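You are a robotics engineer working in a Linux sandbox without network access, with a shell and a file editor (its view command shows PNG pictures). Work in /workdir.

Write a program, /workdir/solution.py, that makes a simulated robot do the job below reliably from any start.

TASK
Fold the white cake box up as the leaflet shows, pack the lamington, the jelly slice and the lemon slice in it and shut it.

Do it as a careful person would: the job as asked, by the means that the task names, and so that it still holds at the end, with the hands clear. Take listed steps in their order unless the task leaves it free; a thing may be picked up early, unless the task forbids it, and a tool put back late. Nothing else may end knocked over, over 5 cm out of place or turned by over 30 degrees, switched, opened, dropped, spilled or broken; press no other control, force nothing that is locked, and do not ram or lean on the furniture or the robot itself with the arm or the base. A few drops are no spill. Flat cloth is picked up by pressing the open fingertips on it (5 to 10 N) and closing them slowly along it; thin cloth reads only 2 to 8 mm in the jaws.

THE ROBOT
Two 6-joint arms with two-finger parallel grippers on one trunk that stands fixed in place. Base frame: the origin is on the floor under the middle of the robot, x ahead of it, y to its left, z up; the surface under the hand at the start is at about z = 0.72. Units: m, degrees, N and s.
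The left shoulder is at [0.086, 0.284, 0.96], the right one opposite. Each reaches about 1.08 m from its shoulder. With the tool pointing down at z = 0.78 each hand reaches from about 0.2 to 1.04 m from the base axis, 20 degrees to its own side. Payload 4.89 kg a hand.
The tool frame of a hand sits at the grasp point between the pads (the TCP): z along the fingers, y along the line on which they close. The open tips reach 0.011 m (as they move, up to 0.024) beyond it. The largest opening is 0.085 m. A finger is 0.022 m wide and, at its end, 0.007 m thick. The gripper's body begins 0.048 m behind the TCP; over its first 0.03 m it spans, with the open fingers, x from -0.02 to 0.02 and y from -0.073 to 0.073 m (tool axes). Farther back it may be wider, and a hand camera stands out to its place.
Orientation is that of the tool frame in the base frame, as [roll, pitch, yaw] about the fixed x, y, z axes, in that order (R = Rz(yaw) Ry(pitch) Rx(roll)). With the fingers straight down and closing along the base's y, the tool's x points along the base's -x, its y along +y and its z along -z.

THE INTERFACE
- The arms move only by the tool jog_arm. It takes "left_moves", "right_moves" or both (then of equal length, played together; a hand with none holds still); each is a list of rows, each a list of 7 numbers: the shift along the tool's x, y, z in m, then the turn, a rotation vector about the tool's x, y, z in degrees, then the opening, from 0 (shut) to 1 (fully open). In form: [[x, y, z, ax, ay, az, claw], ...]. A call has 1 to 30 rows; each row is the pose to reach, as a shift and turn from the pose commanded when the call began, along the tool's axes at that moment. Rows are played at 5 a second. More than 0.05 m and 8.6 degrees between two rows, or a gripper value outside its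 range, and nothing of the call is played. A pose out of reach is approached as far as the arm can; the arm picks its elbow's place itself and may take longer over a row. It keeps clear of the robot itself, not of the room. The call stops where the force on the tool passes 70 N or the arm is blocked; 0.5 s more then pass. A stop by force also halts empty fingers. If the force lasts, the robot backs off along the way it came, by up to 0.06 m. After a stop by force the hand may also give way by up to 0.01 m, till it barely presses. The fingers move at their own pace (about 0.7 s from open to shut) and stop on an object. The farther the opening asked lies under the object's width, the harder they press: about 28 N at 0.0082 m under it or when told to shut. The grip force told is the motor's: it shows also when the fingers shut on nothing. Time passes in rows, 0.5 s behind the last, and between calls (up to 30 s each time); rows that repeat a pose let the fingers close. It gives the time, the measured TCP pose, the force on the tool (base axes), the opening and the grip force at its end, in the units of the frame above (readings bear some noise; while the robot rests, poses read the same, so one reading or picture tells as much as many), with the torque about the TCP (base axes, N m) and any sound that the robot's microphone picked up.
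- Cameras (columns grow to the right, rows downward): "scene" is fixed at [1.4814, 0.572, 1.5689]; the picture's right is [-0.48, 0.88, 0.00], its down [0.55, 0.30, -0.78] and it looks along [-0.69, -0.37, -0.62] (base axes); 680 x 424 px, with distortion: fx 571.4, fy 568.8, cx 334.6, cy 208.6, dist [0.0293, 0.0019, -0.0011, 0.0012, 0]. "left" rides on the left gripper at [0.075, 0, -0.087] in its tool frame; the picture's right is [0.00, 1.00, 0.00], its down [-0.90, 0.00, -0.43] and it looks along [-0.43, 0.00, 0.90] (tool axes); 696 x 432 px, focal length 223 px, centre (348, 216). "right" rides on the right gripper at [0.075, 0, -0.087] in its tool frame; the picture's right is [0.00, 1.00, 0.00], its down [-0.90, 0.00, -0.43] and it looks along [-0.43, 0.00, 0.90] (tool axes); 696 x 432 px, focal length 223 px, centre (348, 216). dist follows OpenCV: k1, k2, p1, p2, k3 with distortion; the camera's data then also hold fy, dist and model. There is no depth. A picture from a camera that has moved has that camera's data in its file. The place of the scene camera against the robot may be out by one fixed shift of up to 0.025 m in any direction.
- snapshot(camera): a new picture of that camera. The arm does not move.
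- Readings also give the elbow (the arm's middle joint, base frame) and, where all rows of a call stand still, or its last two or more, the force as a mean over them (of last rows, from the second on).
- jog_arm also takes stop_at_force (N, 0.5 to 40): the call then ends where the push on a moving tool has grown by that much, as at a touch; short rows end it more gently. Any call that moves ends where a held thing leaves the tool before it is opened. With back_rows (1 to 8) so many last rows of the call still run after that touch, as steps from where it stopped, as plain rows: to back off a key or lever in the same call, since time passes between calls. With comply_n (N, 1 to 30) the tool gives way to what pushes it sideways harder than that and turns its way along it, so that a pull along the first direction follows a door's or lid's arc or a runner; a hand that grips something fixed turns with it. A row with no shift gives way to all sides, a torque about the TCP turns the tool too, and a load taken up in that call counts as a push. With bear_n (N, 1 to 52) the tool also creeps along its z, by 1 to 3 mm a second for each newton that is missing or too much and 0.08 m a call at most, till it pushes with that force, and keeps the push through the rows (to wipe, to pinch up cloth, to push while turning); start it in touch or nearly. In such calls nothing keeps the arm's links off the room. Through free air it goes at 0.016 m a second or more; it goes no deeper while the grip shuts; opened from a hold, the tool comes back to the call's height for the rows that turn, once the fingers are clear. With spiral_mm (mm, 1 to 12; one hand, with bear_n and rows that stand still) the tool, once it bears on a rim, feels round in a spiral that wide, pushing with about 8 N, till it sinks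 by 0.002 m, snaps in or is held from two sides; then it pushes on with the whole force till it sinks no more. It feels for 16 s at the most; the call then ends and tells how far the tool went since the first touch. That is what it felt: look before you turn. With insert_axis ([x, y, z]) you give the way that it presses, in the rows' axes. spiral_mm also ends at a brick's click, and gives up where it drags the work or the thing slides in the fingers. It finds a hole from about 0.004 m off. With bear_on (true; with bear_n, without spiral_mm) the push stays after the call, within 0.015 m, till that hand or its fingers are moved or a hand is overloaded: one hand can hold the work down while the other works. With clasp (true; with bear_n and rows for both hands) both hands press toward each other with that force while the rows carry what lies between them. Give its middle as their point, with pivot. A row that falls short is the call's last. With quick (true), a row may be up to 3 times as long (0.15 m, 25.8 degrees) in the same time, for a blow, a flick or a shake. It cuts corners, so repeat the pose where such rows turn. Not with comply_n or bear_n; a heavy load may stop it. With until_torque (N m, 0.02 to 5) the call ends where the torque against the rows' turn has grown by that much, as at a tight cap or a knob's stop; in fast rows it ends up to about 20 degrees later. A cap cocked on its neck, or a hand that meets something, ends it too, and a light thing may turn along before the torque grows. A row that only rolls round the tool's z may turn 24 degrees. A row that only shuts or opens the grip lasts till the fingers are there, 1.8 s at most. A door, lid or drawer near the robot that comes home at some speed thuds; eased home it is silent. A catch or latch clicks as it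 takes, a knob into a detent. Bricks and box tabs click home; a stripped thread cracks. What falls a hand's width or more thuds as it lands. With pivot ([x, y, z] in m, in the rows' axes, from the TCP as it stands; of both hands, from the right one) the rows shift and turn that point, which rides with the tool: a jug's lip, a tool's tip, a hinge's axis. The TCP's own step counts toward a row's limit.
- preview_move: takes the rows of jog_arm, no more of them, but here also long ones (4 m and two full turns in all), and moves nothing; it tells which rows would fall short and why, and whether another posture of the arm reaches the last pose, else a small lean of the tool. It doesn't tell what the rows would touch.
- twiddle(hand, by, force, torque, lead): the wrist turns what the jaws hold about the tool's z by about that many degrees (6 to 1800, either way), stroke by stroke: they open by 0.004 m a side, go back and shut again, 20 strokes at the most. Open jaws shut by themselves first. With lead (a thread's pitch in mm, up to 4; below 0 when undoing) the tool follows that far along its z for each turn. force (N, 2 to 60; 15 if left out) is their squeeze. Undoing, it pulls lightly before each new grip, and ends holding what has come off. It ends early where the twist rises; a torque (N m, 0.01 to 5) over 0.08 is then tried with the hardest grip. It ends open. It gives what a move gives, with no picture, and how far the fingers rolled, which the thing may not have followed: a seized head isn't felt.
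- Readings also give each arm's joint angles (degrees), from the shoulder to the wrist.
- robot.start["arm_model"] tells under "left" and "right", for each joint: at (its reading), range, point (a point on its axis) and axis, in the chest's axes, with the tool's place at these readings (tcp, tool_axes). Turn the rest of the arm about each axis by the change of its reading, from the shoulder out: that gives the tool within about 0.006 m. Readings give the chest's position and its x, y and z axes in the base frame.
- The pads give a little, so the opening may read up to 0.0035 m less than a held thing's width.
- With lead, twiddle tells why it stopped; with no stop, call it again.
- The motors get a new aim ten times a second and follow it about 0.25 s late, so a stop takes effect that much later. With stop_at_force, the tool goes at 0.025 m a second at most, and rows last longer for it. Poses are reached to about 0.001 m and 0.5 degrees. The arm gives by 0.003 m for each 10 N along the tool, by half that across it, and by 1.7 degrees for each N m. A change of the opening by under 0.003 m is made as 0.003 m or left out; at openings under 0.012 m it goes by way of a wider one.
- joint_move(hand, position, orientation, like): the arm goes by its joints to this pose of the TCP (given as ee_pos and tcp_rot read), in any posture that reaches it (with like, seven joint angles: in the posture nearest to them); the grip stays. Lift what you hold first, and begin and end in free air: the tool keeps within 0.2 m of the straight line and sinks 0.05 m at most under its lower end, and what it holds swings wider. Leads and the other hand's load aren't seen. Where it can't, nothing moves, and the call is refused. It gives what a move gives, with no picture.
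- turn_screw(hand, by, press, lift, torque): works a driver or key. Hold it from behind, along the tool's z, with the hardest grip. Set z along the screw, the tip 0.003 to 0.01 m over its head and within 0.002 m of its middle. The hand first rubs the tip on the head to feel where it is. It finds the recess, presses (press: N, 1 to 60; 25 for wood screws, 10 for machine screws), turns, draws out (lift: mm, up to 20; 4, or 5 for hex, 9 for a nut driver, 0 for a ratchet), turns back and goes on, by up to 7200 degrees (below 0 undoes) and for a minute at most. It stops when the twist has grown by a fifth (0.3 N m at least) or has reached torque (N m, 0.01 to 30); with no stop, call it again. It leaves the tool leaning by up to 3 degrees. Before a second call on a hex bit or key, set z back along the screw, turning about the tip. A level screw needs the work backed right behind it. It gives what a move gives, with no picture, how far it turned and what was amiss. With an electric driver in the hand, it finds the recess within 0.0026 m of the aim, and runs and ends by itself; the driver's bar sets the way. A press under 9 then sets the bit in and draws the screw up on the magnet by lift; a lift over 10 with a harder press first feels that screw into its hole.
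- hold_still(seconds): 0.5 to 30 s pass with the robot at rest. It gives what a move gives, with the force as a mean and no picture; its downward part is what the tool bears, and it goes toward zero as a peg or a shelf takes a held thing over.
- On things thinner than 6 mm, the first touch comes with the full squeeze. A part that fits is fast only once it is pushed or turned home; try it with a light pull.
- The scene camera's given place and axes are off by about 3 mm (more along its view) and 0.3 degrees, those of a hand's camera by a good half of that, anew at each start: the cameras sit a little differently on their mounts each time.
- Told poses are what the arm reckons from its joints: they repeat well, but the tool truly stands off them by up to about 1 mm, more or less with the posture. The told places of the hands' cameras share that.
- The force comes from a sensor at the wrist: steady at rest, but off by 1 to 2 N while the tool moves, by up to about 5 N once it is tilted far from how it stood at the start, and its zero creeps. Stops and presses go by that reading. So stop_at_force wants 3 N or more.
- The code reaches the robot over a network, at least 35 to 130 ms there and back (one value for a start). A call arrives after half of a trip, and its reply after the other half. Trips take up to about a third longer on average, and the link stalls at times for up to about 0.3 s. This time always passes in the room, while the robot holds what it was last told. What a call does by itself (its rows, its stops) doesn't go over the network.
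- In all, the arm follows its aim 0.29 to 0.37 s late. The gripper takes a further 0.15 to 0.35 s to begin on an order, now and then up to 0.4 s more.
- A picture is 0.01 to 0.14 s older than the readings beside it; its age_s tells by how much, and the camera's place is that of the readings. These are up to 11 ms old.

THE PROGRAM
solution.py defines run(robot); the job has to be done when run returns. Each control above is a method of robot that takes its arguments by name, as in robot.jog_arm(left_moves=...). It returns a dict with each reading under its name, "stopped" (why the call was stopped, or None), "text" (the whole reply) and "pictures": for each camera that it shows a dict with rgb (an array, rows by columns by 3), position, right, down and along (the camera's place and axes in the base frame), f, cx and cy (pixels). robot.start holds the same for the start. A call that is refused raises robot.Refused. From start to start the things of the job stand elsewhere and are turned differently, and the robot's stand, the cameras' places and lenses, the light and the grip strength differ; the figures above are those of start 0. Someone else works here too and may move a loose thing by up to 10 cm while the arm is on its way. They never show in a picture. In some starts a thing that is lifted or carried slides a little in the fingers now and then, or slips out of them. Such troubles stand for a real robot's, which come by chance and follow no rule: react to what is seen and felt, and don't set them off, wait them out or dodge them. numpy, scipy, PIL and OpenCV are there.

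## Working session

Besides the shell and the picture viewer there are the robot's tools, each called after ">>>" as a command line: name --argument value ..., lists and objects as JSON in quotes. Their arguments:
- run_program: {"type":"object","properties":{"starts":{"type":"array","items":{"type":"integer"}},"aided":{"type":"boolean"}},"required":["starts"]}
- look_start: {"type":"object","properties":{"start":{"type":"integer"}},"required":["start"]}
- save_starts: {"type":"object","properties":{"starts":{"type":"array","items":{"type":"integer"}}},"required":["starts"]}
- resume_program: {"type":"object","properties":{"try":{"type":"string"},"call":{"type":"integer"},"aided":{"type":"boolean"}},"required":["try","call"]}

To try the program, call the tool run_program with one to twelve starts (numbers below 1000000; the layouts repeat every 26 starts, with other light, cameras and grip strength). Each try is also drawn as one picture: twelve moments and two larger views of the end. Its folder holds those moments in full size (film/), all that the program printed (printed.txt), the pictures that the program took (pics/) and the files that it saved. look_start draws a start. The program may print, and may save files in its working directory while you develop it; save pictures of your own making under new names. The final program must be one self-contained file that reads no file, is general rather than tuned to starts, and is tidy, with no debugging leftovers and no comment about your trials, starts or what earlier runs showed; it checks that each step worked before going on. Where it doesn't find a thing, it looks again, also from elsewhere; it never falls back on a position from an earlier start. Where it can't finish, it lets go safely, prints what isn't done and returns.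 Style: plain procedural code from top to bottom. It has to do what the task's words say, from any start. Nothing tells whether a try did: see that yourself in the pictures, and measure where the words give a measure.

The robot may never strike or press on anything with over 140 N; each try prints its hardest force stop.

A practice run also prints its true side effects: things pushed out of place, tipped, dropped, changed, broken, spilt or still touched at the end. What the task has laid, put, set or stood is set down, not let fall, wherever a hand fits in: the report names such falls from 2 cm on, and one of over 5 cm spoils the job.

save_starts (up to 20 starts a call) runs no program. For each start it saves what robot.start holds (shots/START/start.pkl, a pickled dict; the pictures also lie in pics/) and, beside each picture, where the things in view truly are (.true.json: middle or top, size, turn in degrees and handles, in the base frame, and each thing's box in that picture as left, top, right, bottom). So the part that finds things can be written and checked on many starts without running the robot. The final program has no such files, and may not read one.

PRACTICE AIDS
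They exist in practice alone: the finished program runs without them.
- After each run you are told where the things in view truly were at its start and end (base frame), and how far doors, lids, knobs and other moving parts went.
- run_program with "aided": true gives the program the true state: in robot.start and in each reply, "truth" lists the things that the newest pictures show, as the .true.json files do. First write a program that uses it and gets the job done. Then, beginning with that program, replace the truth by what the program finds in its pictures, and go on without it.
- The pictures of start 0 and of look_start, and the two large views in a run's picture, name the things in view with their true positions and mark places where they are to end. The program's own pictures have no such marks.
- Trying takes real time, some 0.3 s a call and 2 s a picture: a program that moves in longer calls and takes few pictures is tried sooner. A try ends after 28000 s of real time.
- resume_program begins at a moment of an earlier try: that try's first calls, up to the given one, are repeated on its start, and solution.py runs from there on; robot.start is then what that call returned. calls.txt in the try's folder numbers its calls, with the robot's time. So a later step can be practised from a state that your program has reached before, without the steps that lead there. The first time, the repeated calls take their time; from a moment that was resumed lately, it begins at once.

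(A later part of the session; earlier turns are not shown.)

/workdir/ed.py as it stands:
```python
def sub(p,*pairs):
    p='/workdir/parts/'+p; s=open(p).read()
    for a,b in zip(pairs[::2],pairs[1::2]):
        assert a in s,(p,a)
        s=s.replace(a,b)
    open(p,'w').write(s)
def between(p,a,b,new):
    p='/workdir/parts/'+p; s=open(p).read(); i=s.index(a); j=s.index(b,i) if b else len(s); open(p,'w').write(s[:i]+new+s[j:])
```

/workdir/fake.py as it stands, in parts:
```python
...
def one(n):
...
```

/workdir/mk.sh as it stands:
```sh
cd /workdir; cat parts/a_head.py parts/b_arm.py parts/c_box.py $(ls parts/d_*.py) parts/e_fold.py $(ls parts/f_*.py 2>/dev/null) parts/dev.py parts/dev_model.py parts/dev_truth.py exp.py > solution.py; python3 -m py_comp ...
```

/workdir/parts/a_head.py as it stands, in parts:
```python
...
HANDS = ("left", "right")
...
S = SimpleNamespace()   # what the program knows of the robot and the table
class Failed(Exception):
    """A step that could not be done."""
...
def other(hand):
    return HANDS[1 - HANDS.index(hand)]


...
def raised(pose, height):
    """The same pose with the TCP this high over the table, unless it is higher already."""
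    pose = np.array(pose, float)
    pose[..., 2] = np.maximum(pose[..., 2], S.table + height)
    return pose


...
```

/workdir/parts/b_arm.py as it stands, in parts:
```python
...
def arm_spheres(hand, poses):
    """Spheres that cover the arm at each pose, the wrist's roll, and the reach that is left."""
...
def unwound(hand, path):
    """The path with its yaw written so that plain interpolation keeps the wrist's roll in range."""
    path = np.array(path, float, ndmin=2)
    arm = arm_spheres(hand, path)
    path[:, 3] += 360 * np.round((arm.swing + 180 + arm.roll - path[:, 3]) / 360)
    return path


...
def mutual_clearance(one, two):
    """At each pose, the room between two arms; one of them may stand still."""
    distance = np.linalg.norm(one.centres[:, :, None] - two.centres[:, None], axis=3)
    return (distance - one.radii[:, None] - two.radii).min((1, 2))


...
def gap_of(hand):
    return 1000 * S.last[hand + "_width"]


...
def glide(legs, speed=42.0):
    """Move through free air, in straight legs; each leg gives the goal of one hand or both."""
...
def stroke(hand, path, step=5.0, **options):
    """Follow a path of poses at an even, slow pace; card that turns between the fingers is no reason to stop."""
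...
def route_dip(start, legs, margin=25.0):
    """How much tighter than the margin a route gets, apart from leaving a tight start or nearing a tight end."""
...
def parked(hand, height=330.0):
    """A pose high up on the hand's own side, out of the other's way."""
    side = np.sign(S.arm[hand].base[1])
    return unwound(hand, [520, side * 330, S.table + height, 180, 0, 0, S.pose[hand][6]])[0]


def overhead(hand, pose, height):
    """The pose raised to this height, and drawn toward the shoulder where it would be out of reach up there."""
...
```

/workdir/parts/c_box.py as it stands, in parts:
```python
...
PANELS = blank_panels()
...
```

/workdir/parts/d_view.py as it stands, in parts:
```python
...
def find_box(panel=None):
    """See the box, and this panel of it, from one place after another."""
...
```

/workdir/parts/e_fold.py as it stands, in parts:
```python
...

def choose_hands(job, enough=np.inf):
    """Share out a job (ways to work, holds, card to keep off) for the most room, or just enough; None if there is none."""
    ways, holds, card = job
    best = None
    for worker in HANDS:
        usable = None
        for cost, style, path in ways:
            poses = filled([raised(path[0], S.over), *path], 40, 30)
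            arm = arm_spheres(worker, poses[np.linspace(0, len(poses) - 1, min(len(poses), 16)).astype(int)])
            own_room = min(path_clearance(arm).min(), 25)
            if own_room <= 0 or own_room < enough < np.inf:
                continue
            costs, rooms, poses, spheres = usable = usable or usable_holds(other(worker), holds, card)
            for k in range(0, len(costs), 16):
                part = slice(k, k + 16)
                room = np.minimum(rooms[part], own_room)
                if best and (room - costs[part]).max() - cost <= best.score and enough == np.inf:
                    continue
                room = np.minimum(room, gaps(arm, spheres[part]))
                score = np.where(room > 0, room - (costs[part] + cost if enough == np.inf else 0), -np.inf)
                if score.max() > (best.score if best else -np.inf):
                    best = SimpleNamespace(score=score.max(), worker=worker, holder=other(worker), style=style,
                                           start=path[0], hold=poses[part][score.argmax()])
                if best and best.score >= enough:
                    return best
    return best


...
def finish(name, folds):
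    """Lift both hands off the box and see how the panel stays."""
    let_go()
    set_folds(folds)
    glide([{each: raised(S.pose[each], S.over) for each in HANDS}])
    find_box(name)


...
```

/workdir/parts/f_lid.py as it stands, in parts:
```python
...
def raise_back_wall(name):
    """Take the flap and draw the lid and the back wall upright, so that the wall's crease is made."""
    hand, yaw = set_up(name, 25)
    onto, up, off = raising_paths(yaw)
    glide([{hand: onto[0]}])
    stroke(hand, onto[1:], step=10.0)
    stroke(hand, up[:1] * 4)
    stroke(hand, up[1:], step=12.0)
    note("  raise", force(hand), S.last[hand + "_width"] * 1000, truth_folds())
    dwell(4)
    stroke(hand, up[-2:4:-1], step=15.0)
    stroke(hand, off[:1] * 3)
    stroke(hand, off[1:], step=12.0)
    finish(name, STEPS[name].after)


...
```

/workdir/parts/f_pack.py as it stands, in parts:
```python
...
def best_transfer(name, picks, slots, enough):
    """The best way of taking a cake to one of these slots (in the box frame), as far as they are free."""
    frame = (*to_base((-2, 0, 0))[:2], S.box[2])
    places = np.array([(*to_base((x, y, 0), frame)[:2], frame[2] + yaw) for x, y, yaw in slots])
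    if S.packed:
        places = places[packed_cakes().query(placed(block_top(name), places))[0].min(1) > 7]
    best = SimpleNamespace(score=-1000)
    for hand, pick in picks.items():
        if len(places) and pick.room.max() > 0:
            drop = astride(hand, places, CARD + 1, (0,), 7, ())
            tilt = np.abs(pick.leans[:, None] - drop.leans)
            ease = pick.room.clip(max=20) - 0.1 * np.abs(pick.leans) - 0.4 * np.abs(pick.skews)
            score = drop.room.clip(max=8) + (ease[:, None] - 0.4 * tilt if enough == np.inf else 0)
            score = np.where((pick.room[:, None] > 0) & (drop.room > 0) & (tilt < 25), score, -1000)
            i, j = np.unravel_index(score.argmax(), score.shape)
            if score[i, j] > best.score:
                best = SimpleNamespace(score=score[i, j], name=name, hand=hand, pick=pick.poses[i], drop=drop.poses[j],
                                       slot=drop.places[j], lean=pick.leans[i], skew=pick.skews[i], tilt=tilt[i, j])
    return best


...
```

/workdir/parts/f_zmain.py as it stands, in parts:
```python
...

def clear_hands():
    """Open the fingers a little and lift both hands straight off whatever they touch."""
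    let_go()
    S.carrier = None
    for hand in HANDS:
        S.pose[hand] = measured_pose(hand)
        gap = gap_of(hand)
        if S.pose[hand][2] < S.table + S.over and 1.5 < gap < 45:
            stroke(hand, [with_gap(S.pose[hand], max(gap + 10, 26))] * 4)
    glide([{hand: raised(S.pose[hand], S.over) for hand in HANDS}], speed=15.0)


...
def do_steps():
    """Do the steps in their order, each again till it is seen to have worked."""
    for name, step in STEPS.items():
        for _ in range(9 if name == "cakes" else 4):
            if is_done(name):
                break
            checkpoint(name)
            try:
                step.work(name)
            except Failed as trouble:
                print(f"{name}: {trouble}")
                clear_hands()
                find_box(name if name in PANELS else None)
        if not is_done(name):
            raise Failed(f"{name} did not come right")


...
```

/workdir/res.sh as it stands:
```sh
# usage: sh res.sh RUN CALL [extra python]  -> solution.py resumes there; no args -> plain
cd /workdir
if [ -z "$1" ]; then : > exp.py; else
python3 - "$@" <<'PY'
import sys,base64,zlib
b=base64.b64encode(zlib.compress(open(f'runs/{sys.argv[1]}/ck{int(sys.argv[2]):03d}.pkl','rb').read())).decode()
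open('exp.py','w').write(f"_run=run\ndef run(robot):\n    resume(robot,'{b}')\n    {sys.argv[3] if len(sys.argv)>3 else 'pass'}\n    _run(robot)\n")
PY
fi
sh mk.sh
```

```bash
cd /workdir && cat parts/dev.py parts/dev_truth.py fake.py; cat tmp/dbg.py; cat ed.py; cat world.py
```

```text
# ---------------------------------------------------------------- dev only
import pickle, time
np.set_printoptions(precision=1, suppress=True, linewidth=200)
def note(*a):
    print(f"{S.last['time_s']:.0f}", *[round(x,1) if isinstance(x,float) else x for x in a])
def short(n):
    n=n.replace('white cake box','').strip().replace('lid wing','wing').replace('lid flap','flap') or 'box'
    return n.replace('left','@').replace('right','left').replace('@','right')
def trace(r=None):
    r=r or S.last
    for t in r.get('truth',[]): S.T[short(t['name'])]=dict(t,time=r.get('time_s'))
    S.fresh={short(t['name']) for t in r.get('truth',[])}
    extra=[l[:160] for l in r['text'].split('\n') if not l.startswith(('left_','right_','chest','time_s','left joints','right joints','truth','stops so far')) and 'as much as was asked' not in l]
    if extra and 'left_ee_pos' in r: print('   >>',extra)
def truth_folds():
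    ab=lambda k:''.join(w[0] for w in k.split()).upper() if ' ' in k else k
    b=truth_box(); d=to_box([b[0],b[1],0])
    return f"box({d[0]:.1f},{d[1]:.1f},{b[2]-S.box[2]:.1f}){'' if 'box' in S.fresh else '?'} "+' '.join(f"{ab(k)}={v['now']:.0f}{'' if k in S.fresh else '?'}" for k,v in sorted(S.T.items()) if 'now' in v and abs(v['now'])>1.5 and ab(k) not in getattr(S,'mute',()))
def snap(c,name=None):
    r=S.robot.snapshot(camera=c); trace(r)
    if name: pickle.dump(r,open(name+'.pkl','wb'))
    return r['pictures'][c]
def truth_box():
    b=S.T['box']; c=1000*np.array(b['centre'][:2]); yaw=b['yaw']-90
    P,Q=[[0,0]],[c]
    for n in PANELS:
        if n in S.fresh and n in S.T and PANELS[n][0]=='floor':
            P.append(PANELS[n][1]); Q.append(1000*np.array(S.T[n]['pivot'][:2]))
    P,Q=np.array(P,float),np.array(Q)
    f=lambda v:np.r_[(P@turn_about(UP,v[2])[:2,:2].T+v[:2]-Q).ravel(),(v[2]-yaw)*1.0]
    return optimize.least_squares(f,[*c,yaw]).x
def truth_leaflet():
    t=S.T.get('cake box leaflet')
    S.obstacles={}
    if not t: return
    n=heading(t['yaw']-90); u=np.cross(UP,n); c=1000*np.array([*t['centre'][:2],0.72])
    S.obstacles['leaflet']=cKDTree([c+u*a+n*(96-134*s)+UP*265*s for a in np.linspace(-210,210,29) for s in np.linspace(0,1,21)])
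    if 'lamington' in S.T and 'lemon slice' in S.T:
        a,b=(1000*np.array(S.T[k]['centre']) for k in ('lamington','lemon slice')); c=(a+b)/2; c[2]=720; u=heading(bearing(a-b)); v=np.cross(UP,u)
        S.obstacles['board']=cKDTree([c+u*i+v*j+UP*10 for i in np.linspace(-120,120,25) for j in np.linspace(-50,50,11)]+[c+u*i+v*j+UP*36 for i in np.linspace(-95,95,20) for j in np.linspace(-35,35,8)])
def keep(tag,cams):
    """dev: save pictures with everything needed offline"""
    S.kept=getattr(S,'kept',0)+1
    rec=dict(tag=tag,last={k:v for k,v in S.last.items() if k not in('pictures','truth')},pose={h:S.pose[h].copy() for h in HANDS},folds=dict(S.folds),box=np.array(getattr(S,'box',[0,0,0])),pics={},truth={})
    for c in cams:
        r=S.robot.snapshot(camera=c); trace(r); p=dict(r['pictures'][c]); p['rgb']=cv2.imencode('.png',p['rgb'])[1]; rec['pics'][c]=p; rec['truth'][c]=r.get('truth',[])
    pickle.dump(rec,open(f'keep{S.kept:03d}.pkl','wb'))
class Spy:
    """dev: keeps the truth of every reply"""
    def __init__(s,r): s.r=r; s.start=r.start; s.Refused=r.Refused
    def __getattr__(s,k):
        f=getattr(s.r,k)
        def g(**a): S.calls+=1; return f(**a)
        return g
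    def snapshot(s,camera):
        S.calls+=1
        r=s.r.snapshot(camera=camera); trace(r); p=dict(r['pictures'][camera]); p['rgb']=cv2.imencode('.png',p['rgb'])[1]
        S.kept=getattr(S,'kept',0)+1
        pickle.dump(dict(tag='look',time=S.last['time_s'],pics={camera:p},truth={camera:r.get('truth',[])},T=dict(S.T),state=state()),open(f'keep{S.kept:03d}.pkl','wb'))
        return r
def state(): return pickle.loads(pickle.dumps({k:v for k,v in vars(S).items() if k not in('robot','last','T','fresh','obstacles')}))
def ab(k): return ''.join(w[0] for w in k.split()).upper() if ' ' in k else k
def report(views,panel,reach,share,count,own_share,own_count,lead):
    s=f"  see#{S.kept} {''.join(v.camera[0] for v in views)} {panel or ''} {'SEARCH' if reach else ''} {share:.2f}/{count}"+(f" own {own_share:.2f}/{own_count} lead {lead:.0f} = {S.folds.get(panel,0):.0f}" if panel else '')
    if 'box' in S.T:
        b=truth_box(); d=to_box([b[0],b[1],0]); s+=f" err({d[0]:.1f},{d[1]:.1f},{wrap(b[2]-S.box[2]):.1f}){'' if 'box' in S.fresh else '?'} "
        s+=' '.join(f"{ab(k)}={S.folds.get(k,0):.0f}/{v['now']:.0f}" for k,v in sorted(S.T.items()) if 'now' in v and k in S.fresh and (k==panel or abs(v['now']-S.folds.get(k,0))>3))
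    note(s)
def report_cake(views,name,place,base,score):
    s=f"  see#{S.kept} {name} {place} base {base} score {score:.2f}"
    if name in S.T: t=S.T[name]; s+=f" err {np.r_[1000*np.array(t['centre'][:2])-place[:2],(t['yaw']-place[2]+90)%180-90]} z {t['foot_top_z']} tilt {t['tilt']}{'' if name in S.fresh else '?'}"
    note(s)
_begin=begin
def begin(robot):
    S.calls=0; S.T={}; S.fresh=set(); _begin(Spy(robot)); trace(robot.start)
_truth_folds=truth_folds
def truth_folds(): return _truth_folds() if 'box' in S.T else ''
def checkpoint(name):
    note('CHECKPOINT',name,S.calls)
    if not getattr(S,'nock',0): pickle.dump((state(),S.T,{k:v for k,v in S.last.items() if k not in('pictures','truth')}),open(f'ck{S.calls:03d}.pkl','wb'))
def resume(robot,blob):
    import base64,zlib
    st,T,last=pickle.loads(zlib.decompress(base64.b64decode(blob))); vars(S).update(st); S.T=T; S.fresh=set(); S.last=last; S.robot=Spy(robot); note_obstacles()
    global begin,survey,calibrate_close
    begin=lambda r:None; survey=lambda:None; calibrate_close=lambda v:True
# dry run of solution.py against a perfect kinematic robot (no contacts, no vision)
import pickle,json,sys,time,io,contextlib,numpy as np,lab,world
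from scipy.spatial.transform import Rotation as R
from multiprocessing import Pool
class Robot:
    Refused=Exception
    def __init__(s,n):
        s.start=pickle.load(open(f'shots/{n}/start.pkl','rb')); s.r=dict(s.start); s.r['text']='time_s'; s.calls=0; s.pics=0
    def jog_arm(s,**k):
        s.calls+=1; s.r['stopped']=None
        for h in ('left','right'):
            if h+'_moves' in k:
                rows=np.array(k[h+'_moves']); assert len(rows)<=30
                d=np.diff(np.vstack([np.zeros(7),rows]),axis=0); assert np.linalg.norm(d[:,:3],axis=1).max()<0.05,d
                q=R.from_rotvec(np.vstack([np.zeros(3),rows[:,3:6]]),degrees=True); assert np.degrees((q[:-1].inv()*q[1:]).magnitude()).max()<8.6
                A=R.from_euler('xyz',s.r[h+'_tcp_rot'],degrees=True); row=rows[-1].copy()
                if k.get('stop_at_force')==4 and row[6]==0: row[:3]*=0.5; s.r['stopped']='touch'
                s.r[h+'_ee_pos']=list(np.array(s.r[h+'_ee_pos'])+A.apply(row[:3])); s.r[h+'_tcp_rot']=list((A*R.from_rotvec(row[3:6],degrees=True)).as_euler('xyz',degrees=True)); s.r[h+'_width']=max(row[6]*0.085,0.0033); s.r[h+'_gripper_force']=3
        s.r['time_s']+=0.5+0.2*len(rows)
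        return dict(s.r)
    def hold_still(s,seconds): s.r['time_s']+=seconds; return dict(s.r)
def one(n):
    m=lab.load(); S=m.S; r=Robot(n); t=time.time()
    m.lift_edge=lambda hand,name,width,skew,**k: m.glide([{hand:m.pad_poses(name,skew)(width+8,9)}])
    def survey():
        pose=S.pose; world.load_world(m,n); S.pose=pose; m.glide([{h:m.parked(h)*[1,1,1,1,1,1,0] for h in m.HANDS}]); return []
    def look(cams): r.pics+=len(cams); return [m.SimpleNamespace(camera=c) for c in cams]
    S.nock=1; m.survey=survey; m.look=look; m.place_box=lambda *a:True; m.calibrate=lambda v:0; m.share_found=lambda f:(1,100); m.see_cake=lambda *a:True; m.rolled_home=lambda *a:True
    out=io.StringIO()
    with contextlib.redirect_stdout(out): m.run(r)
    open(f'tmp/fake{n}.txt','w').write(out.getvalue())
    keys=('better','dip','Stopped','layout',': ')
    return f"== {n} calls {r.calls} pics {r.pics} sim {r.r['time_s']:.0f} cpu {time.time()-t:.0f}\n"+'\n'.join('   '+l for l in out.getvalue().split('\n') if any(k in l for k in keys) and not ('dip' in l and float(l.split()[3])<5))
if __name__=='__main__':
    for l in Pool(2).imap(one,[int(a) for a in sys.argv[1:]] or world.LAYOUTS): print(l,flush=True)
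import sys; sys.path.insert(0,'.')
import fake,lab,numpy as np
load=lab.load
def patched():
    m=load(); rd=m.route_dip; tr=m.travel
    def travel(goals,*a,**k):
        try: tr(goals,*a,**k)
        except m.Failed:
            S=m.S; start=dict(S.pose)
            for route in list(m.routes(start,{h:m.unwound(h,g)[0] for h,g in goals.items()},a))[:2]:
                now, poses = dict(start), {hand: [] for hand in m.HANDS}
                for leg in route:
                    goal = {**now, **leg}
                    count = 1 + max(len(m.filled([now[hand], goal[hand]],60,30)) for hand in m.HANDS)
                    for hand in m.HANDS: poses[hand] += list(np.linspace(now[hand], goal[hand], count))
                    now = goal
                arms=[m.arm_spheres(h,np.array(poses[h])) for h in m.HANDS]; card=m.standing_card()
                print('start',start,'route',route,file=sys.stderr)
                print('mutual',m.mutual_clearance(*arms).round(),file=sys.stderr)
                for a in arms: print('room',m.path_clearance(a).round(),'\nspare',a.spare.round(),'\ncard',m.clearance(a,card).round(),file=sys.stderr)
            sys.exit()
    m.travel=travel; return m
lab.load=patched
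fake.one(int(sys.argv[1]))
def sub(p,*pairs):
    p='/workdir/parts/'+p; s=open(p).read()
    for a,b in zip(pairs[::2],pairs[1::2]):
        assert a in s,(p,a)
        s=s.replace(a,b)
    open(p,'w').write(s)
def between(p,a,b,new):
    p='/workdir/parts/'+p; s=open(p).read(); i=s.index(a); j=s.index(b,i) if b else len(s); open(p,'w').write(s[:i]+new+s[j:])
# offline world of a layout, from truth files and the survey results
import json,glob,pickle,numpy as np
TH=pickle.load(open('/workdir/tmp/things.pkl','rb'))
def load_world(m,n):
    S=m.S; T={}
    m.read_arm_model(pickle.load(open(f'/workdir/shots/{n}/start.pkl','rb')))
    for f in glob.glob(f'/workdir/shots/{n}/pics/*.true.json'):
        for t in json.load(open(f))['things']: T[t['name']]=t
    P=lambda k,d=0:np.r_[1000*np.array(T[k]['centre'][:2]),m.wrap(T[k]['yaw']+d)]
    S.table=720.0; S.box=P('white cake box',-90); S.folds={}; m.set_folds({}); S.packed={}; S.holding=None; S.layout=None; S.locked=False
    S.blocks={k:(P(k),10) for k in m.CAKES}
    a,b=P('lamington'),P('lemon slice'); S.blocks['board']=(np.r_[(a+b)[:2]/2,m.bearing(a-b)+90],0)
    if n in TH: S.leaflet,S.corners=TH[n]['leaflet'],TH[n]['corners']
    elif 'cake box leaflet' in T:
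        S.leaflet=P('cake box leaflet',-90); y=S.leaflet[1]-110; S.corners=np.array([[200,y],[1350,y+780]])
    else: S.leaflet=np.array([1190,-200,177.0]); S.corners=np.array([[520,-660],[1300,510]])
    m.note_obstacles()
    S.pose={h:np.zeros(7) for h in m.HANDS}; S.pose={h:m.parked(h) for h in m.HANDS}
LAYOUTS=[i for i in range(26) if i!=17]
```

```bash
cd /workdir && sed -i "s/keys=('better','dip','Stopped','layout',': ')/keys=('better','dip','Stopped',' slot ',': ')/" fake.py && sh res.sh && (OMP_NUM_THREADS=1 timeout 560 python3 fake.py > tmp/fakeall.txt 2>&1; cat tmp/fakeall.txt)
```

```text
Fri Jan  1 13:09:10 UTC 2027
== 0 calls 210 pics 58 sim 624 cpu 13
   496 lamington 22 left slot [ -33.    0. -720.] lean 12 skew 0 tilt 0
   523 jelly slice 22 left slot [  32.  -31. -720.] lean 6 skew 0 tilt 0
   552 lemon slice 27 left slot [  32.   31. -720.] lean 6 skew 0 tilt 0
== 1 calls 216 pics 60 sim 628 cpu 40
   434 better place back wall [637.  49. -32.] 1 of 3 152 (array([550.,   0., -17.]), 'left')
   489 lamington 10 left slot [ -33.   -0. -720.] lean 42 skew 0 tilt 0
   518 jelly slice 12 left slot [  32.  -31. -720.] lean -42 skew 0 tilt 0
   548 lemon slice 18 right slot [  32.   31. -720.] lean -36 skew -10 tilt 0
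== 2 calls 229 pics 60 sim 694 cpu 44
   506 better place back wall [620.  78.  13.] 1 of 3 151 (array([550.,   0.,  13.]), 'left')
   561 lamington 22 left slot [ -33.    0. -720.] lean 6 skew 0 tilt 0
   589 jelly slice 22 left slot [  32.  -31. -720.] lean 6 skew 0 tilt 0
   617 lemon slice 27 left slot [  32.   31. -720.] lean 6 skew 0 tilt 0
== 3 calls 218 pics 60 sim 635 cpu 40
   444 better place back wall [667.   8. -43.] 1 of 3 152 (array([550.,   0., -73.]), 'left')
   497 lamington 4 right slot [  26.   31. -720.] lean 42 skew -10 tilt 0
   526 jelly slice 4 right slot [ -33.  -34. -720.] lean 48 skew 0 tilt 6
   556 lemon slice 15 left slot [  29.  -34. -720.] lean 42 skew -10 tilt 0
== 4 calls 220 pics 60 sim 636 cpu 28
   259 better place front wall [721. 145. -74.] 5 of 7 151 (array([550.,   0., -14.]), 'left')
   491 lamington 21 left slot [ -33.   -0. -720.] lean 30 skew 0 tilt 0
   518 jelly slice 21 left slot [  32.  -31. -720.] lean -12 skew 0 tilt 0
   552 lemon slice 27 left slot [  32.   31. -720.] lean -6 skew 0 tilt 0
== 5 calls 199 pics 58 sim 576 cpu 11
   451 lamington 22 left slot [  26.   31. -720.] lean 12 skew 0 tilt 0
   477 jelly slice 22 left slot [ -33.  -34. -720.] lean 12 skew 0 tilt 0
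   504 lemon slice 26 right slot [  29.  -34. -720.] lean 12 skew 0 tilt 0
== 6 calls 211 pics 60 sim 600 cpu 29
   61 better place right side [ 679. -128.    3.] 10 of 12 152 (array([580.,   0.,   3.]), 'left')
   469 lamington 21 left slot [  29.  -28. -720.] lean 0 skew 0 tilt 0
   495 jelly slice 21 left slot [ -36.   31. -720.] lean 0 skew 0 tilt 0
   525 lemon slice 26 left slot [ -36.  -31. -720.] lean 12 skew 0 tilt 0
== 7 calls 233 pics 60 sim 712 cpu 28
   271 travel dip 5.4 5
   316 travel dip 7.6 5
   332 better place front wall [747. 223. -27.] 5 of 7 155 (array([580.,  40.,  18.]), 'left')
   332 travel dip 7.6 3
   561 lamington 15 left slot [ -30.  -31. -720.] lean -18 skew 0 tilt 0
   595 jelly slice 15 left slot [  29.   34. -720.] lean -30 skew 0 tilt 0
   630 lemon slice 18 left slot [ -33.   34. -720.] lean -48 skew 0 tilt 12
== 8 calls 228 pics 62 sim 677 cpu 26
   264 better place front wall [685.  86. -85.] 5 of 7 151 (array([ 520.,   80., -130.]), 'left')
   506 lamington 14 left slot [ -33.   -0. -720.] lean -30 skew -10 tilt 0
   540 jelly slice 23 left slot [  32.  -31. -720.] lean 6 skew 0 tilt 0
   577 lemon slice 27 left slot [  32.   31. -720.] lean -6 skew 0 tilt 0
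   613 better place lid [ 520.   80. -130.] 1 of 1 2 (array([ 550.,    0., -130.]), 'left')
== 9 calls 216 pics 60 sim 620 cpu 26
   141 better place right front ear [ 807. -166.   65.] 8 of 10 151 (array([ 610., -160.,  110.]), 'left')
   485 lamington 22 left slot [ -33.    0. -720.] lean 0 skew 0 tilt 0
   512 jelly slice 22 left slot [  32.  -31. -720.] lean 6 skew 0 tilt 0
   541 lemon slice 27 left slot [  32.   31. -720.] lean -6 skew 0 tilt 0
== 10 calls 219 pics 60 sim 627 cpu 32
   96 better place left front ear [744. -10. -73.] 9 of 11 153 (array([ 580.,    0., -133.]), 'left')
   487 lamington 18 right slot [ -33.   -0. -720.] lean 36 skew 0 tilt 0
   519 jelly slice 21 right slot [  32.  -31. -720.] lean -24 skew 0 tilt 0
   552 lemon slice 25 right slot [  32.   31. -720.] lean 18 skew 0 tilt 0
== 11 calls 221 pics 60 sim 636 cpu 32
   140 better place right front ear [ 766. -252.  104.] 8 of 10 152 (array([550.,   0., 104.]), 'left')
   498 lamington 22 left slot [ -33.   -0. -720.] lean 0 skew 0 tilt 0
   524 jelly slice 22 left slot [  32.  -31. -720.] lean 6 skew 0 tilt 0
   555 lemon slice 27 left slot [  32.   31. -720.] lean -6 skew 0 tilt 0
== 12 calls 148 pics 45 sim 469 cpu 26
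   33 travel dip 5.3 3
   70 travel dip 5.3 3
   446 better place right wing [630. 122.   8.] 3 of 5 151 (array([580.,  40.,  -7.]), 'left')
   464 travel dip 39.5 4
   right wing: no free way for the hands
   467 travel dip 38.2 8
   right wing: no free way for the hands
   467 travel dip 38.2 8
   right wing: no free way for the hands
   467 travel dip 38.2 8
   right wing: no free way for the hands
   Stopped: right wing did not come right. Not done: right wing, flap, back wall, cakes, lid.
== 13 calls 221 pics 60 sim 629 cpu 29
   104 better place left front ear [ 807. -226.   44.] 9 of 11 158 (array([670., -40., 104.]), 'left')
   491 lamington 21 left slot [ -33.   -0. -720.] lean -18 skew 0 tilt 0
   517 jelly slice 23 left slot [  32.  -31. -720.] lean 0 skew 0 tilt 0
   547 lemon slice 27 left slot [  32.   31. -720.] lean -6 skew 0 tilt 0
== 14 calls 228 pics 60 sim 684 cpu 28
   66 better place right side [680.  43. -13.] 10 of 12 154 (array([580.,  40.,   2.]), 'left')
   556 lamington 20 left slot [  29.  -28. -720.] lean 24 skew 0 tilt 0
   583 jelly slice 20 left slot [ -36.   31. -720.] lean 24 skew 0 tilt 0
   612 lemon slice 25 left slot [ -36.  -31. -720.] lean 24 skew 0 tilt 0
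== 15 calls 225 pics 62 sim 649 cpu 37
   63 better place right side [ 834. -195.   65.] 6 of 12 154 (array([ 670., -200.,   50.]), 'left')
   325 better place left wing [ 670. -200.   50.] 4 of 6 153 (array([610., -40., 110.]), 'left')
   504 lamington 22 left slot [ -33.    0. -720.] lean 0 skew 0 tilt 0
   541 jelly slice 22 left slot [  32.  -31. -720.] lean -6 skew 0 tilt 0
   567 lemon slice 27 left slot [  32.   31. -720.] lean -6 skew 0 tilt 0
== 16 calls 223 pics 60 sim 659 cpu 42
   452 better place back wall [671.  44. -30.] 1 of 3 152 (array([550.,   0., -15.]), 'left')
   510 lamington 8 left slot [ -30.  -31. -720.] lean -6 skew 0 tilt 0
   541 jelly slice 8 left slot [  29.   34. -720.] lean -6 skew 0 tilt 0
   575 lemon slice 16 left slot [ -33.   34. -720.] lean -36 skew 20 tilt 0
== 18 calls 228 pics 64 sim 654 cpu 58
   62 better place right side [ 866. -181.   66.] 7 of 12 155 (array([ 700., -120.,  -54.]), 'right')
   373 better place right wing [ 700. -120.  -54.] 2 of 5 152 (array([ 790., -200.,  -54.]), 'left')
   455 better place back wall [ 790. -200.  -54.] 1 of 3 151 (array([610., -80., -84.]), 'left')
   512 lamington 22 left slot [  26.   31. -720.] lean 0 skew 0 tilt 0
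   541 jelly slice 22 left slot [ -33.  -34. -720.] lean 0 skew 0 tilt 0
   575 lemon slice 27 left slot [  29.  -34. -720.] lean -6 skew 0 tilt 0
== 19 calls 220 pics 60 sim 630 cpu 30
   104 better place left front ear [ 765. -241.   45.] 9 of 11 153 (array([640., -80., 105.]), 'left')
   491 lamington 22 left slot [ -33.    0. -720.] lean 0 skew 0 tilt 0
   518 jelly slice 22 left slot [  32.  -31. -720.] lean 0 skew 0 tilt 0
   552 lemon slice 27 left slot [  32.   31. -720.] lean -6 skew 0 tilt 0
== 20 calls 211 pics 58 sim 624 cpu 13
   493 lamington 22 left slot [ -33.   -0. -720.] lean 18 skew 0 tilt 0
   521 jelly slice 22 left slot [  32.  -31. -720.] lean 12 skew 0 tilt 0
   549 lemon slice 27 left slot [  32.   31. -720.] lean 6 skew 0 tilt 0
== 21 calls 218 pics 60 sim 625 cpu 12
   469 lamington 22 left slot [  29.  -28. -720.] lean 0 skew 0 tilt 0
   496 jelly slice 22 left slot [ -36.   31. -720.] lean 0 skew 0 tilt 0
   526 lemon slice 27 left slot [ -36.  -31. -720.] lean 0 skew 0 tilt 0
   555 better place lid [ 700. -149.   74.] 1 of 1 2 (array([550.,   0.,  74.]), 'left')
== 22 calls 207 pics 58 sim 597 cpu 11
   459 lamington -2 right slot [ -30.  -31. -720.] lean -18 skew 0 tilt 0
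   492 jelly slice -2 right slot [  29.   34. -720.] lean 36 skew -30 tilt 0
   524 lemon slice -2 right slot [ -33.   34. -720.] lean -6 skew -30 tilt 0
== 23 calls 217 pics 60 sim 639 cpu 40
   446 better place back wall [650. 108.  32.] 1 of 3 151 (array([550.,   0.,   2.]), 'left')
   502 lamington -4 left slot [  26.  -31. -720.] lean 24 skew 0 tilt 0
   528 jelly slice -4 left slot [  29.   34. -720.] lean -36 skew 0 tilt 0
   564 lemon slice -4 left slot [ -33.   34. -720.] lean 48 skew -20 tilt 6
== 24 calls 227 pics 60 sim 673 cpu 29
   77 better place right side [755.  82. -20.] 10 of 12 156 (array([580.,  80.,  10.]), 'left')
   534 lamington 13 left slot [ -33.   -0. -720.] lean 42 skew -10 tilt 0
   563 jelly slice 17 left slot [  32.  -31. -720.] lean 36 skew 0 tilt 0
   593 lemon slice 23 left slot [  32.   31. -720.] lean 30 skew 0 tilt 0
== 25 calls 213 pics 60 sim 597 cpu 36
   370 better place flap [503.  59.  33.] 2 of 4 151 (array([580.,   0.,   3.]), 'left')
   460 lamington 14 left slot [ -33.    0. -720.] lean 42 skew 0 tilt 0
   488 jelly slice 23 left slot [  32.  -31. -720.] lean 0 skew 0 tilt 0
   521 lemon slice 27 left slot [  32.   31. -720.] lean -6 skew 0 tilt 0
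```

```bash
cd /workdir && python3 - <<'E'
from ed import *
sub('f_pack.py',"score = drop.room.clip(max=8) + (","score = 4 + drop.room.clip(max=7) + (")
E
sh res.sh; OMP_NUM_THREADS=1 timeout 300 python3 tmp/dbg.py 12 2>&1 | head -70; tail -12 tmp/fake12.txt
```

```text
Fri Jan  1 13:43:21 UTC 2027
start {'left': array([589.9, 120.9, 850.2, 173. ,   0. ,   0. ,   0.3]), 'right': array([ 520., -330., 1050.,  180.,    0.,    0.,    0.])} route [{'right': array([ 520., -330., 1050.,  180.,    0.,    0.,    0.]), 'left': array([589.9, 120.9, 850.2, 173. ,   0. ,   0. ,   0.3])}, {'right': array([404. , 101.9, 850.2, 173. ,  31.8,  -3.9,   0. ]), 'left': array([345.1, -27. , 850.2,  -7. ,  -0.4,  -3.5,   0.8])}, {'right': array([404. , 101.9, 825. , 173. ,  31.8,  -3.9,   0. ]), 'left': array([345.1, -27. , 850.2,  -7. ,  -0.4,  -3.5,   0.8])}]
mutual [345. 345. 345. 345. 284. 224. 166.  99.  40.   4. -28. -45. -19.  26.  26.  25.  26.]
room [38. 38. 38. 38. 38. 38. 38. 38. 38. 38. 38. 38. 38. 38. 38. 38. 38.] 
spare [306. 306. 306. 306. 318. 307. 296. 288. 280. 274. 270. 267. 266. 266. 266. 266. 266.] 
card [38. 38. 38. 38. 38. 38. 38. 38. 38. 38. 38. 38. 38. 38. 38. 38. 38.]
room [38. 38. 38. 38. 38.  9.  8. 29. 38. 38. 38. 38. 38. 38. 38. 38. 38.] 
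spare [302. 302. 302. 302. 301. 303. 307. 315. 311. 297. 280. 261. 238. 214. 214. 216. 219.] 
card [38. 38. 38. 38. 38. 38. 38. 38. 38. 38. 38. 38. 38. 38. 38. 38. 38.]
start {'left': array([589.9, 120.9, 850.2, 173. ,   0. ,   0. ,   0.3]), 'right': array([ 520., -330., 1050.,  180.,    0.,    0.,    0.])} route [{'right': array([ 520., -330., 1050.,  180.,    0.,    0.,    0.]), 'left': array([589.9, 120.9, 850.2, 173. ,   0. ,   0. ,   0.3])}, {'left': array([345.1, -27. , 850.2,  -7. ,  -0.4,  -3.5,   0.8])}, {'right': array([404. , 101.9, 850.2, 173. ,  31.8,  -3.9,   0. ])}, {'right': array([404. , 101.9, 825. , 173. ,  31.8,  -3.9,   0. ]), 'left': array([345.1, -27. , 850.2,  -7. ,  -0.4,  -3.5,   0.8])}]
mutual [345. 345. 345. 345. 321. 299. 279. 263. 249. 240. 235. 234. 234. 189. 145. 101.  61.  26.  -8. -18. -21.  12.  26.  26.  25.  26.]
room [38. 38. 38. 38. 38. 38. 38. 38. 38. 38. 38. 38. 38. 38. 38. 38. 38. 38. 38. 38. 38. 38. 38. 38. 38. 38.] 
spare [306. 306. 306. 306. 315. 301. 290. 280. 273. 268. 266. 266. 266. 266. 266. 266. 266. 266. 266. 266. 266. 266. 266. 266. 266. 266.] 
card [38. 38. 38. 38. 38. 38. 38. 38. 38. 38. 38. 38. 38. 38. 38. 38. 38. 38. 38. 38. 38. 38. 38. 38. 38. 38.]
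room [38. 38. 38. 38. 38. 38. 38. 38. 38. 38. 38. 38. 38. 38.  9.  8. 29. 38. 38. 38. 38. 38. 38. 38. 38. 38.] 
spare [302. 302. 302. 302. 302. 302. 302. 302. 302. 302. 302. 302. 302. 301. 303. 307. 315. 311. 297. 280. 261. 238. 214. 214. 216. 219.] 
card [38. 38. 38. 38. 38. 38. 38. 38. 38. 38. 38. 38. 38. 38. 38. 38. 38. 38. 38. 38. 38. 38. 38. 38. 38. 38.]
467 right wing choice 5 left (90, 12) hold [-182.   40.   30.] 180.0 [32. -4.]
467 travel dip 38.2 8
right wing: no free way for the hands
467 CHECKPOINT right wing 155
467 right wing choice 5 left (90, 12) hold [-182.   40.   30.] 180.0 [32. -4.]
467 travel dip 38.2 8
right wing: no free way for the hands
467 CHECKPOINT right wing 155
467 right wing choice 5 left (90, 12) hold [-182.   40.   30.] 180.0 [32. -4.]
467 travel dip 38.2 8
right wing: no free way for the hands
Stopped: right wing did not come right. Not done: right wing, flap, back wall, cakes, lid.
```

```bash
cd /workdir && python3 - <<'E'
from ed import *
sub('c_box.py',
"""def choose_hands(job, enough=np.inf):""",
'''def approachable(goals):
    """Whether the hands can come straight over these poses from their parking places, one after the other."""
    start = {hand: parked(hand) for hand in HANDS}
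    legs = [{hand: unwound(hand, overhead(hand, pose, S.over))[0]} for hand, pose in goals.items()]
    return route_dip(start, legs) < 12 or route_dip(start, legs[::-1]) < 12


def choose_hands(job, enough=np.inf):''',
"""                if score.max() > (best.score if best else -np.inf):
                    best = SimpleNamespace(score=score.max(), worker=worker, holder=other(worker), style=style,
                                           start=path[0], hold=poses[part][score.argmax()])
""",
"""                hold = poses[part][score.argmax()]
                if score.max() > (best.score if best else -np.inf) and approachable({worker: path[0], other(worker): hold}):
                    best = SimpleNamespace(score=score.max(), worker=worker, holder=other(worker), style=style, start=path[0], hold=hold)
""",
"glide([{each: raised(S.pose[each], S.over) for each in HANDS}])","glide([{hand: overhead(hand, S.pose[hand], S.over) for hand in HANDS}])")
sub('f_lid.py',"""    stroke(hand, up[:1] * 4)
""","""    stroke(hand, up[:1] * 4)
    if not 1.5 < gap_of(hand) < 7:
        raise Failed("the flap was not between the pads")
""")
sub('f_zmain.py',
"""    glide([{hand: raised(S.pose[hand], S.over) for hand in HANDS}], speed=15.0)
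""",
'''    glide([{hand: overhead(hand, S.pose[hand], S.over) for hand in HANDS}], speed=15.0)


def recover(trouble, panel):
    """After a mishap, clear the hands and see how the box stands; tell whether that could be done."""
    for _ in range(3):
        print(trouble)
        try:
            clear_hands()
            find_box(panel)
            return True
        except Failed as more:
            trouble = more
    return False
''',
"""                print(f"{name}: {trouble}")
                clear_hands()
                find_box(name if name in PANELS else None)
""",
"""                if not recover(f"{name}: {trouble}", name if name in PANELS else None):
                    raise
""",
"""    clear_hands()
    glide([{hand: raised(S.pose[hand], 300) for hand in HANDS}])
""",
"""    try:
        clear_hands()
        glide([{hand: overhead(hand, S.pose[hand], 300) for hand in HANDS}])
    except Failed as trouble:
        print(f"The hands are not clear: {trouble}.")
""")
E
sh res.sh; (OMP_NUM_THREADS=1 timeout 570 python3 fake.py > tmp/fakeall.txt 2>&1; grep -v " slot " tmp/fakeall.txt)
```

```text
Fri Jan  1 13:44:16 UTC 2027
== 0 calls 210 pics 58 sim 624 cpu 14
== 1 calls 216 pics 60 sim 628 cpu 13
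   434 better place back wall [637.  49. -32.] 3 of 3 6 (array([550.,   0., -17.]), 'left')
== 2 calls 228 pics 60 sim 695 cpu 17
   506 better place back wall [620.  78.  13.] 3 of 3 4 (array([550.,   0.,  13.]), 'left')
== 3 calls 218 pics 60 sim 635 cpu 14
   444 better place back wall [667.   8. -43.] 3 of 3 7 (array([550.,   0., -73.]), 'left')
== 4 calls 219 pics 60 sim 631 cpu 14
   259 better place front wall [721. 145. -74.] 7 of 7 8 (array([550.,   0., -14.]), 'left')
== 5 calls 202 pics 58 sim 585 cpu 12
== 6 calls 213 pics 60 sim 606 cpu 29
   61 better place right side [ 679. -128.    3.] 12 of 12 125 (array([580.,   0.,   3.]), 'left')
== 7 calls 234 pics 60 sim 714 cpu 19
   271 travel dip 5.4 5
   316 travel dip 7.6 5
   332 better place front wall [747. 223. -27.] 7 of 7 20 (array([580.,  40.,  18.]), 'left')
   332 travel dip 7.6 3
== 8 calls 224 pics 60 sim 646 cpu 23
   264 better place front wall [685.  86. -85.] 7 of 7 86 (array([550.,  80.,   5.]), 'left')
== 9 calls 214 pics 60 sim 617 cpu 19
   141 better place right front ear [ 807. -166.   65.] 10 of 10 56 (array([ 610., -160.,  110.]), 'left')
== 10 calls 219 pics 60 sim 627 cpu 35
   96 better place left front ear [744. -10. -73.] 11 of 11 145 (array([ 580.,    0., -133.]), 'left')
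== 11 calls 220 pics 60 sim 634 cpu 15
   140 better place right front ear [ 766. -252.  104.] 10 of 10 11 (array([550.,   0., 104.]), 'left')
== 12 calls 148 pics 45 sim 469 cpu 16
   33 travel dip 5.3 3
   70 travel dip 5.3 3
   446 better place right wing [630. 122.   8.] 5 of 5 8 (array([580.,  40.,  -7.]), 'left')
   464 travel dip 39.5 4
   right wing: no free way for the hands
   467 travel dip 38.2 8
   right wing: no free way for the hands
   467 travel dip 38.2 8
   right wing: no free way for the hands
   467 travel dip 38.2 8
   right wing: no free way for the hands
   Stopped: right wing did not come right. Not done: right wing, flap, back wall, cakes, lid.
== 13 calls 216 pics 60 sim 621 cpu 19
   104 better place left front ear [ 807. -226.   44.] 11 of 11 66 (array([670., -40., 104.]), 'left')
== 14 calls 230 pics 60 sim 688 cpu 16
   66 better place right side [680.  43. -13.] 12 of 12 29 (array([580.,  40.,   2.]), 'left')
== 15 calls 224 pics 62 sim 643 cpu 25
   63 better place right side [ 834. -195.   65.] 6 of 12 154 (array([ 670., -200.,   50.]), 'left')
   325 better place left wing [ 670. -200.   50.] 6 of 6 7 (array([610., -40., 110.]), 'left')
== 16 calls 223 pics 60 sim 659 cpu 12
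   452 better place back wall [671.  44. -30.] 3 of 3 6 (array([550.,   0., -15.]), 'left')
== 18 calls 228 pics 64 sim 654 cpu 33
   62 better place right side [ 866. -181.   66.] 7 of 12 155 (array([ 700., -120.,  -54.]), 'right')
   373 better place right wing [ 700. -120.  -54.] 2 of 5 152 (array([ 790., -200.,  -54.]), 'left')
   455 better place back wall [ 790. -200.  -54.] 3 of 3 4 (array([610., -80., -84.]), 'left')
== 19 calls 217 pics 60 sim 622 cpu 17
   104 better place left front ear [ 765. -241.   45.] 11 of 11 56 (array([640., -80., 105.]), 'left')
== 20 calls 212 pics 58 sim 627 cpu 13
== 21 calls 218 pics 60 sim 625 cpu 13
   555 better place lid [ 700. -149.   74.] 1 of 1 2 (array([550.,   0.,  74.]), 'left')
== 22 calls 203 pics 58 sim 590 cpu 11
== 23 calls 217 pics 60 sim 639 cpu 14
   446 better place back wall [650. 108.  32.] 3 of 3 5 (array([550.,   0.,   2.]), 'left')
== 24 calls 227 pics 60 sim 673 cpu 19
   77 better place right side [755.  82. -20.] 12 of 12 52 (array([580.,  80.,  10.]), 'left')
== 25 calls 211 pics 60 sim 594 cpu 16
   370 better place flap [503.  59.  33.] 4 of 4 31 (array([580.,   0.,   3.]), 'left')Traceback (most recent call last):
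  File "<stdin>", line 2, in <module>
  File "/workdir/ed.py", line 4, in sub
    assert a in s,(p,a)
           ^^^^^^
AssertionError: ('/workdir/parts/c_box.py', 'def choose_hands(job, enough=np.inf):')
```

```bash
cd /workdir && grep -n "def choose_hands\|def approachable\|def recover" parts/*.py; cat > tmp/e1.py <<'E'
import sys; sys.path.insert(0,'/workdir')
from ed import *
sub('e_fold.py',
"""def choose_hands(job, enough=np.inf):""",
'''def approachable(goals):
    """Whether the hands can come straight over these poses from their parking places, one after the other."""
    start = {hand: parked(hand) for hand in HANDS}
    legs = [{hand: unwound(hand, overhead(hand, pose, S.over))[0]} for hand, pose in goals.items()]
    return route_dip(start, legs) < 12 or route_dip(start, legs[::-1]) < 12


def choose_hands(job, enough=np.inf):''',
"""                if score.max() > (best.score if best else -np.inf):
                    best = SimpleNamespace(score=score.max(), worker=worker, holder=other(worker), style=style,
                                           start=path[0], hold=poses[part][score.argmax()])
""",
"""                hold = poses[part][score.argmax()]
                if score.max() > (best.score if best else -np.inf) and approachable({worker: path[0], other(worker): hold}):
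                    best = SimpleNamespace(score=score.max(), worker=worker, holder=other(worker), style=style, start=path[0], hold=hold)
""",
"glide([{each: raised(S.pose[each], S.over) for each in HANDS}])","glide([{hand: overhead(hand, S.pose[hand], S.over) for hand in HANDS}])")
sub('f_lid.py',"""    stroke(hand, up[:1] * 4)
""","""    stroke(hand, up[:1] * 4)
    if not 1.5 < gap_of(hand) < 7:
        raise Failed("the flap was not between the pads")
""")
sub('f_zmain.py',
"""    glide([{hand: raised(S.pose[hand], S.over) for hand in HANDS}], speed=15.0)
""",
'''    glide([{hand: overhead(hand, S.pose[hand], S.over) for hand in HANDS}], speed=15.0)


def recover(trouble, panel):
    """After a mishap, clear the hands and see how the box stands; tell whether that could be done."""
    for _ in range(3):
        print(trouble)
        try:
            clear_hands()
            find_box(panel)
            return True
        except Failed as more:
            trouble = more
    return False
''',
"""                print(f"{name}: {trouble}")
                clear_hands()
                find_box(name if name in PANELS else None)
""",
"""                if not recover(f"{name}: {trouble}", name if name in PANELS else None):
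                    raise
""",
"""    clear_hands()
    glide([{hand: raised(S.pose[hand], 300) for hand in HANDS}])
""",
"""    try:
        clear_hands()
        glide([{hand: overhead(hand, S.pose[hand], 300) for hand in HANDS}])
    except Failed as trouble:
        print(f"The hands are not clear: {trouble}.")
""")
E
python3 tmp/e1.py && sh res.sh && (OMP_NUM_THREADS=1 timeout 500 python3 fake.py 12 7 18 15 0 10 > tmp/fakeall.txt 2>&1; grep -v " slot " tmp/fakeall.txt)
```

```text
parts/e_fold.py:32:def choose_hands(job, enough=np.inf):
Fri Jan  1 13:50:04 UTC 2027
```

```bash
cd /workdir && grep -n "def choose_hands\|def approachable\|def recover\|flap was not between" parts/*.py; echo ---; cat tmp/fakeall.txt | head -30; echo ---; ps aux | grep fake.py | head
```

```text
parts/e_fold.py:32:def approachable(goals):
parts/e_fold.py:39:def choose_hands(job, enough=np.inf):
parts/f_lid.py:34:        raise Failed("the flap was not between the pads")
parts/f_zmain.py:41:def recover(trouble, panel):
---
---
agent     7695  0.0  0.0   4320  2696 ?        S    14:07   0:00 grep fake.py
```

```bash
cd /workdir && cat > tmp/prof.py <<'E'
import sys; sys.path.insert(0,'.')
import fake,cProfile,pstats,signal
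def h(*a): raise KeyboardInterrupt
signal.signal(signal.SIGALRM,h); signal.alarm(int(sys.argv[2]))
p=cProfile.Profile()
try: p.enable(); r=fake.one(int(sys.argv[1])); print(r)
except KeyboardInterrupt: print('timeout')
p.disable(); pstats.Stats(p).sort_stats('cumtime').print_stats(16)
E
OMP_NUM_THREADS=1 timeout 100 python3 tmp/prof.py 0 50 2>&1 | cut -c1-150 | grep -v "^$"
```

```text
timeout
         24708926 function calls (24585197 primitive calls) in 50.000 seconds
   Ordered by: cumulative time
   List reduced from 1021 to 16 due to restriction <16>
   ncalls  tottime  percall  cumtime  percall filename:lineno(function)
       34    0.001    0.000   92.800    2.729 /workdir/solution.py:1760(steps_with_room)
        2    0.000    0.000   50.756   25.378 /workdir/solution.py:1319(fold_flat_panel)
        1    0.000    0.000   50.000   50.000 /workdir/solution.py:1910(run)
        1    0.000    0.000   49.913   49.913 /workdir/solution.py:1894(do_steps)
        2    0.000    0.000   49.294   24.647 /workdir/solution.py:1207(set_up)
        2    0.000    0.000   49.168   24.584 /workdir/solution.py:1818(make_room)
        1    0.000    0.000   48.848   48.848 /workdir/solution.py:1775(better_place)
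       91    0.004    0.000   48.082    0.528 /workdir/solution.py:1837(<lambda>)
       91    0.104    0.001   45.969    0.505 /workdir/solution.py:1159(choose_hands)
     1728    0.040    0.000   33.690    0.019 /workdir/solution.py:1152(approachable)
     3383    0.118    0.000   28.881    0.009 /workdir/solution.py:370(route_dip)
    46517   13.262    0.000   13.979    0.000 /workdir/solution.py:232(clearance)
     7922    0.208    0.000   11.675    0.001 /workdir/solution.py:218(room_clearance)
    18728    1.995    0.000   10.696    0.001 /workdir/solution.py:171(arm_spheres)
     7655    0.053    0.000    9.830    0.001 /workdir/solution.py:227(path_clearance)
    10146    0.004    0.000    9.318    0.001 /workdir/solution.py:380(<genexpr>)
```

```bash
cd /workdir && python3 - <<'E'
from ed import *
between('e_fold.py',"def approachable(goals):","def choose_hands",
'''def approachable(goals):
    """Whether one of the hands can come straight over its pose from its parking place while the other is over its own."""
    above = {hand: unwound(hand, overhead(hand, pose, S.over))[0] for hand, pose in goals.items()}
    return any(mutual_clearance(arm_spheres(hand, np.linspace(parked(hand, 0), above[hand], 12)[:-1].clip(min=[-np.inf] * 2 + [above[hand][2]] + [-np.inf] * 4)),
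                                arm_spheres(other(hand), above[other(hand)])).min() > 0 for hand in HANDS)


''')
sub('e_fold.py',"""    return any(mutual_clearance(arm_spheres(hand, np.linspace(parked(hand, 0), above[hand], 12)[:-1].clip(min=[-np.inf] * 2 + [above[hand][2]] + [-np.inf] * 4)),
                                arm_spheres(other(hand), above[other(hand)])).min() > 0 for hand in HANDS)
""","""    ways = {hand: arm_spheres(hand, np.linspace(parked(hand, S.over), above[hand], 12)[:-1]) for hand in HANDS}
    return any(mutual_clearance(ways[hand], arm_spheres(other(hand), above[other(hand)])).min() > 0 for hand in HANDS)
""")
E
sh res.sh; (OMP_NUM_THREADS=1 timeout 200 python3 fake.py 0 12 7 18 > tmp/fakeall.txt 2>&1; grep -v " slot " tmp/fakeall.txt)
```

```text
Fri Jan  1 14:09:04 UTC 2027
== 0 calls 210 pics 58 sim 624 cpu 12
== 12 calls 237 pics 62 sim 692 cpu 33
   33 travel dip 5.3 3
   70 travel dip 5.3 3
   80 better place right side [630. 122.   8.] 11 of 12 158 (array([580., 160.,   8.]), 'left')
   251 travel dip 6.6 8
   499 travel dip 5.0 3
   627 better place lid [580. 160.   8.] 1 of 1 2 (array([550.,  40.,   8.]), 'left')
== 7 calls 231 pics 60 sim 701 cpu 16
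   258 travel dip 5.4 5
   303 travel dip 7.6 5
   319 better place front wall [747. 223. -27.] 7 of 7 20 (array([580.,  40.,  18.]), 'left')
   319 travel dip 7.6 3
== 18 calls 228 pics 64 sim 654 cpu 33
   62 better place right side [ 866. -181.   66.] 7 of 12 155 (array([ 700., -120.,  -54.]), 'right')
   373 better place right wing [ 700. -120.  -54.] 2 of 5 152 (array([ 790., -200.,  -54.]), 'left')
   455 better place back wall [ 790. -200.  -54.] 3 of 3 4 (array([610., -80., -84.]), 'left')
```

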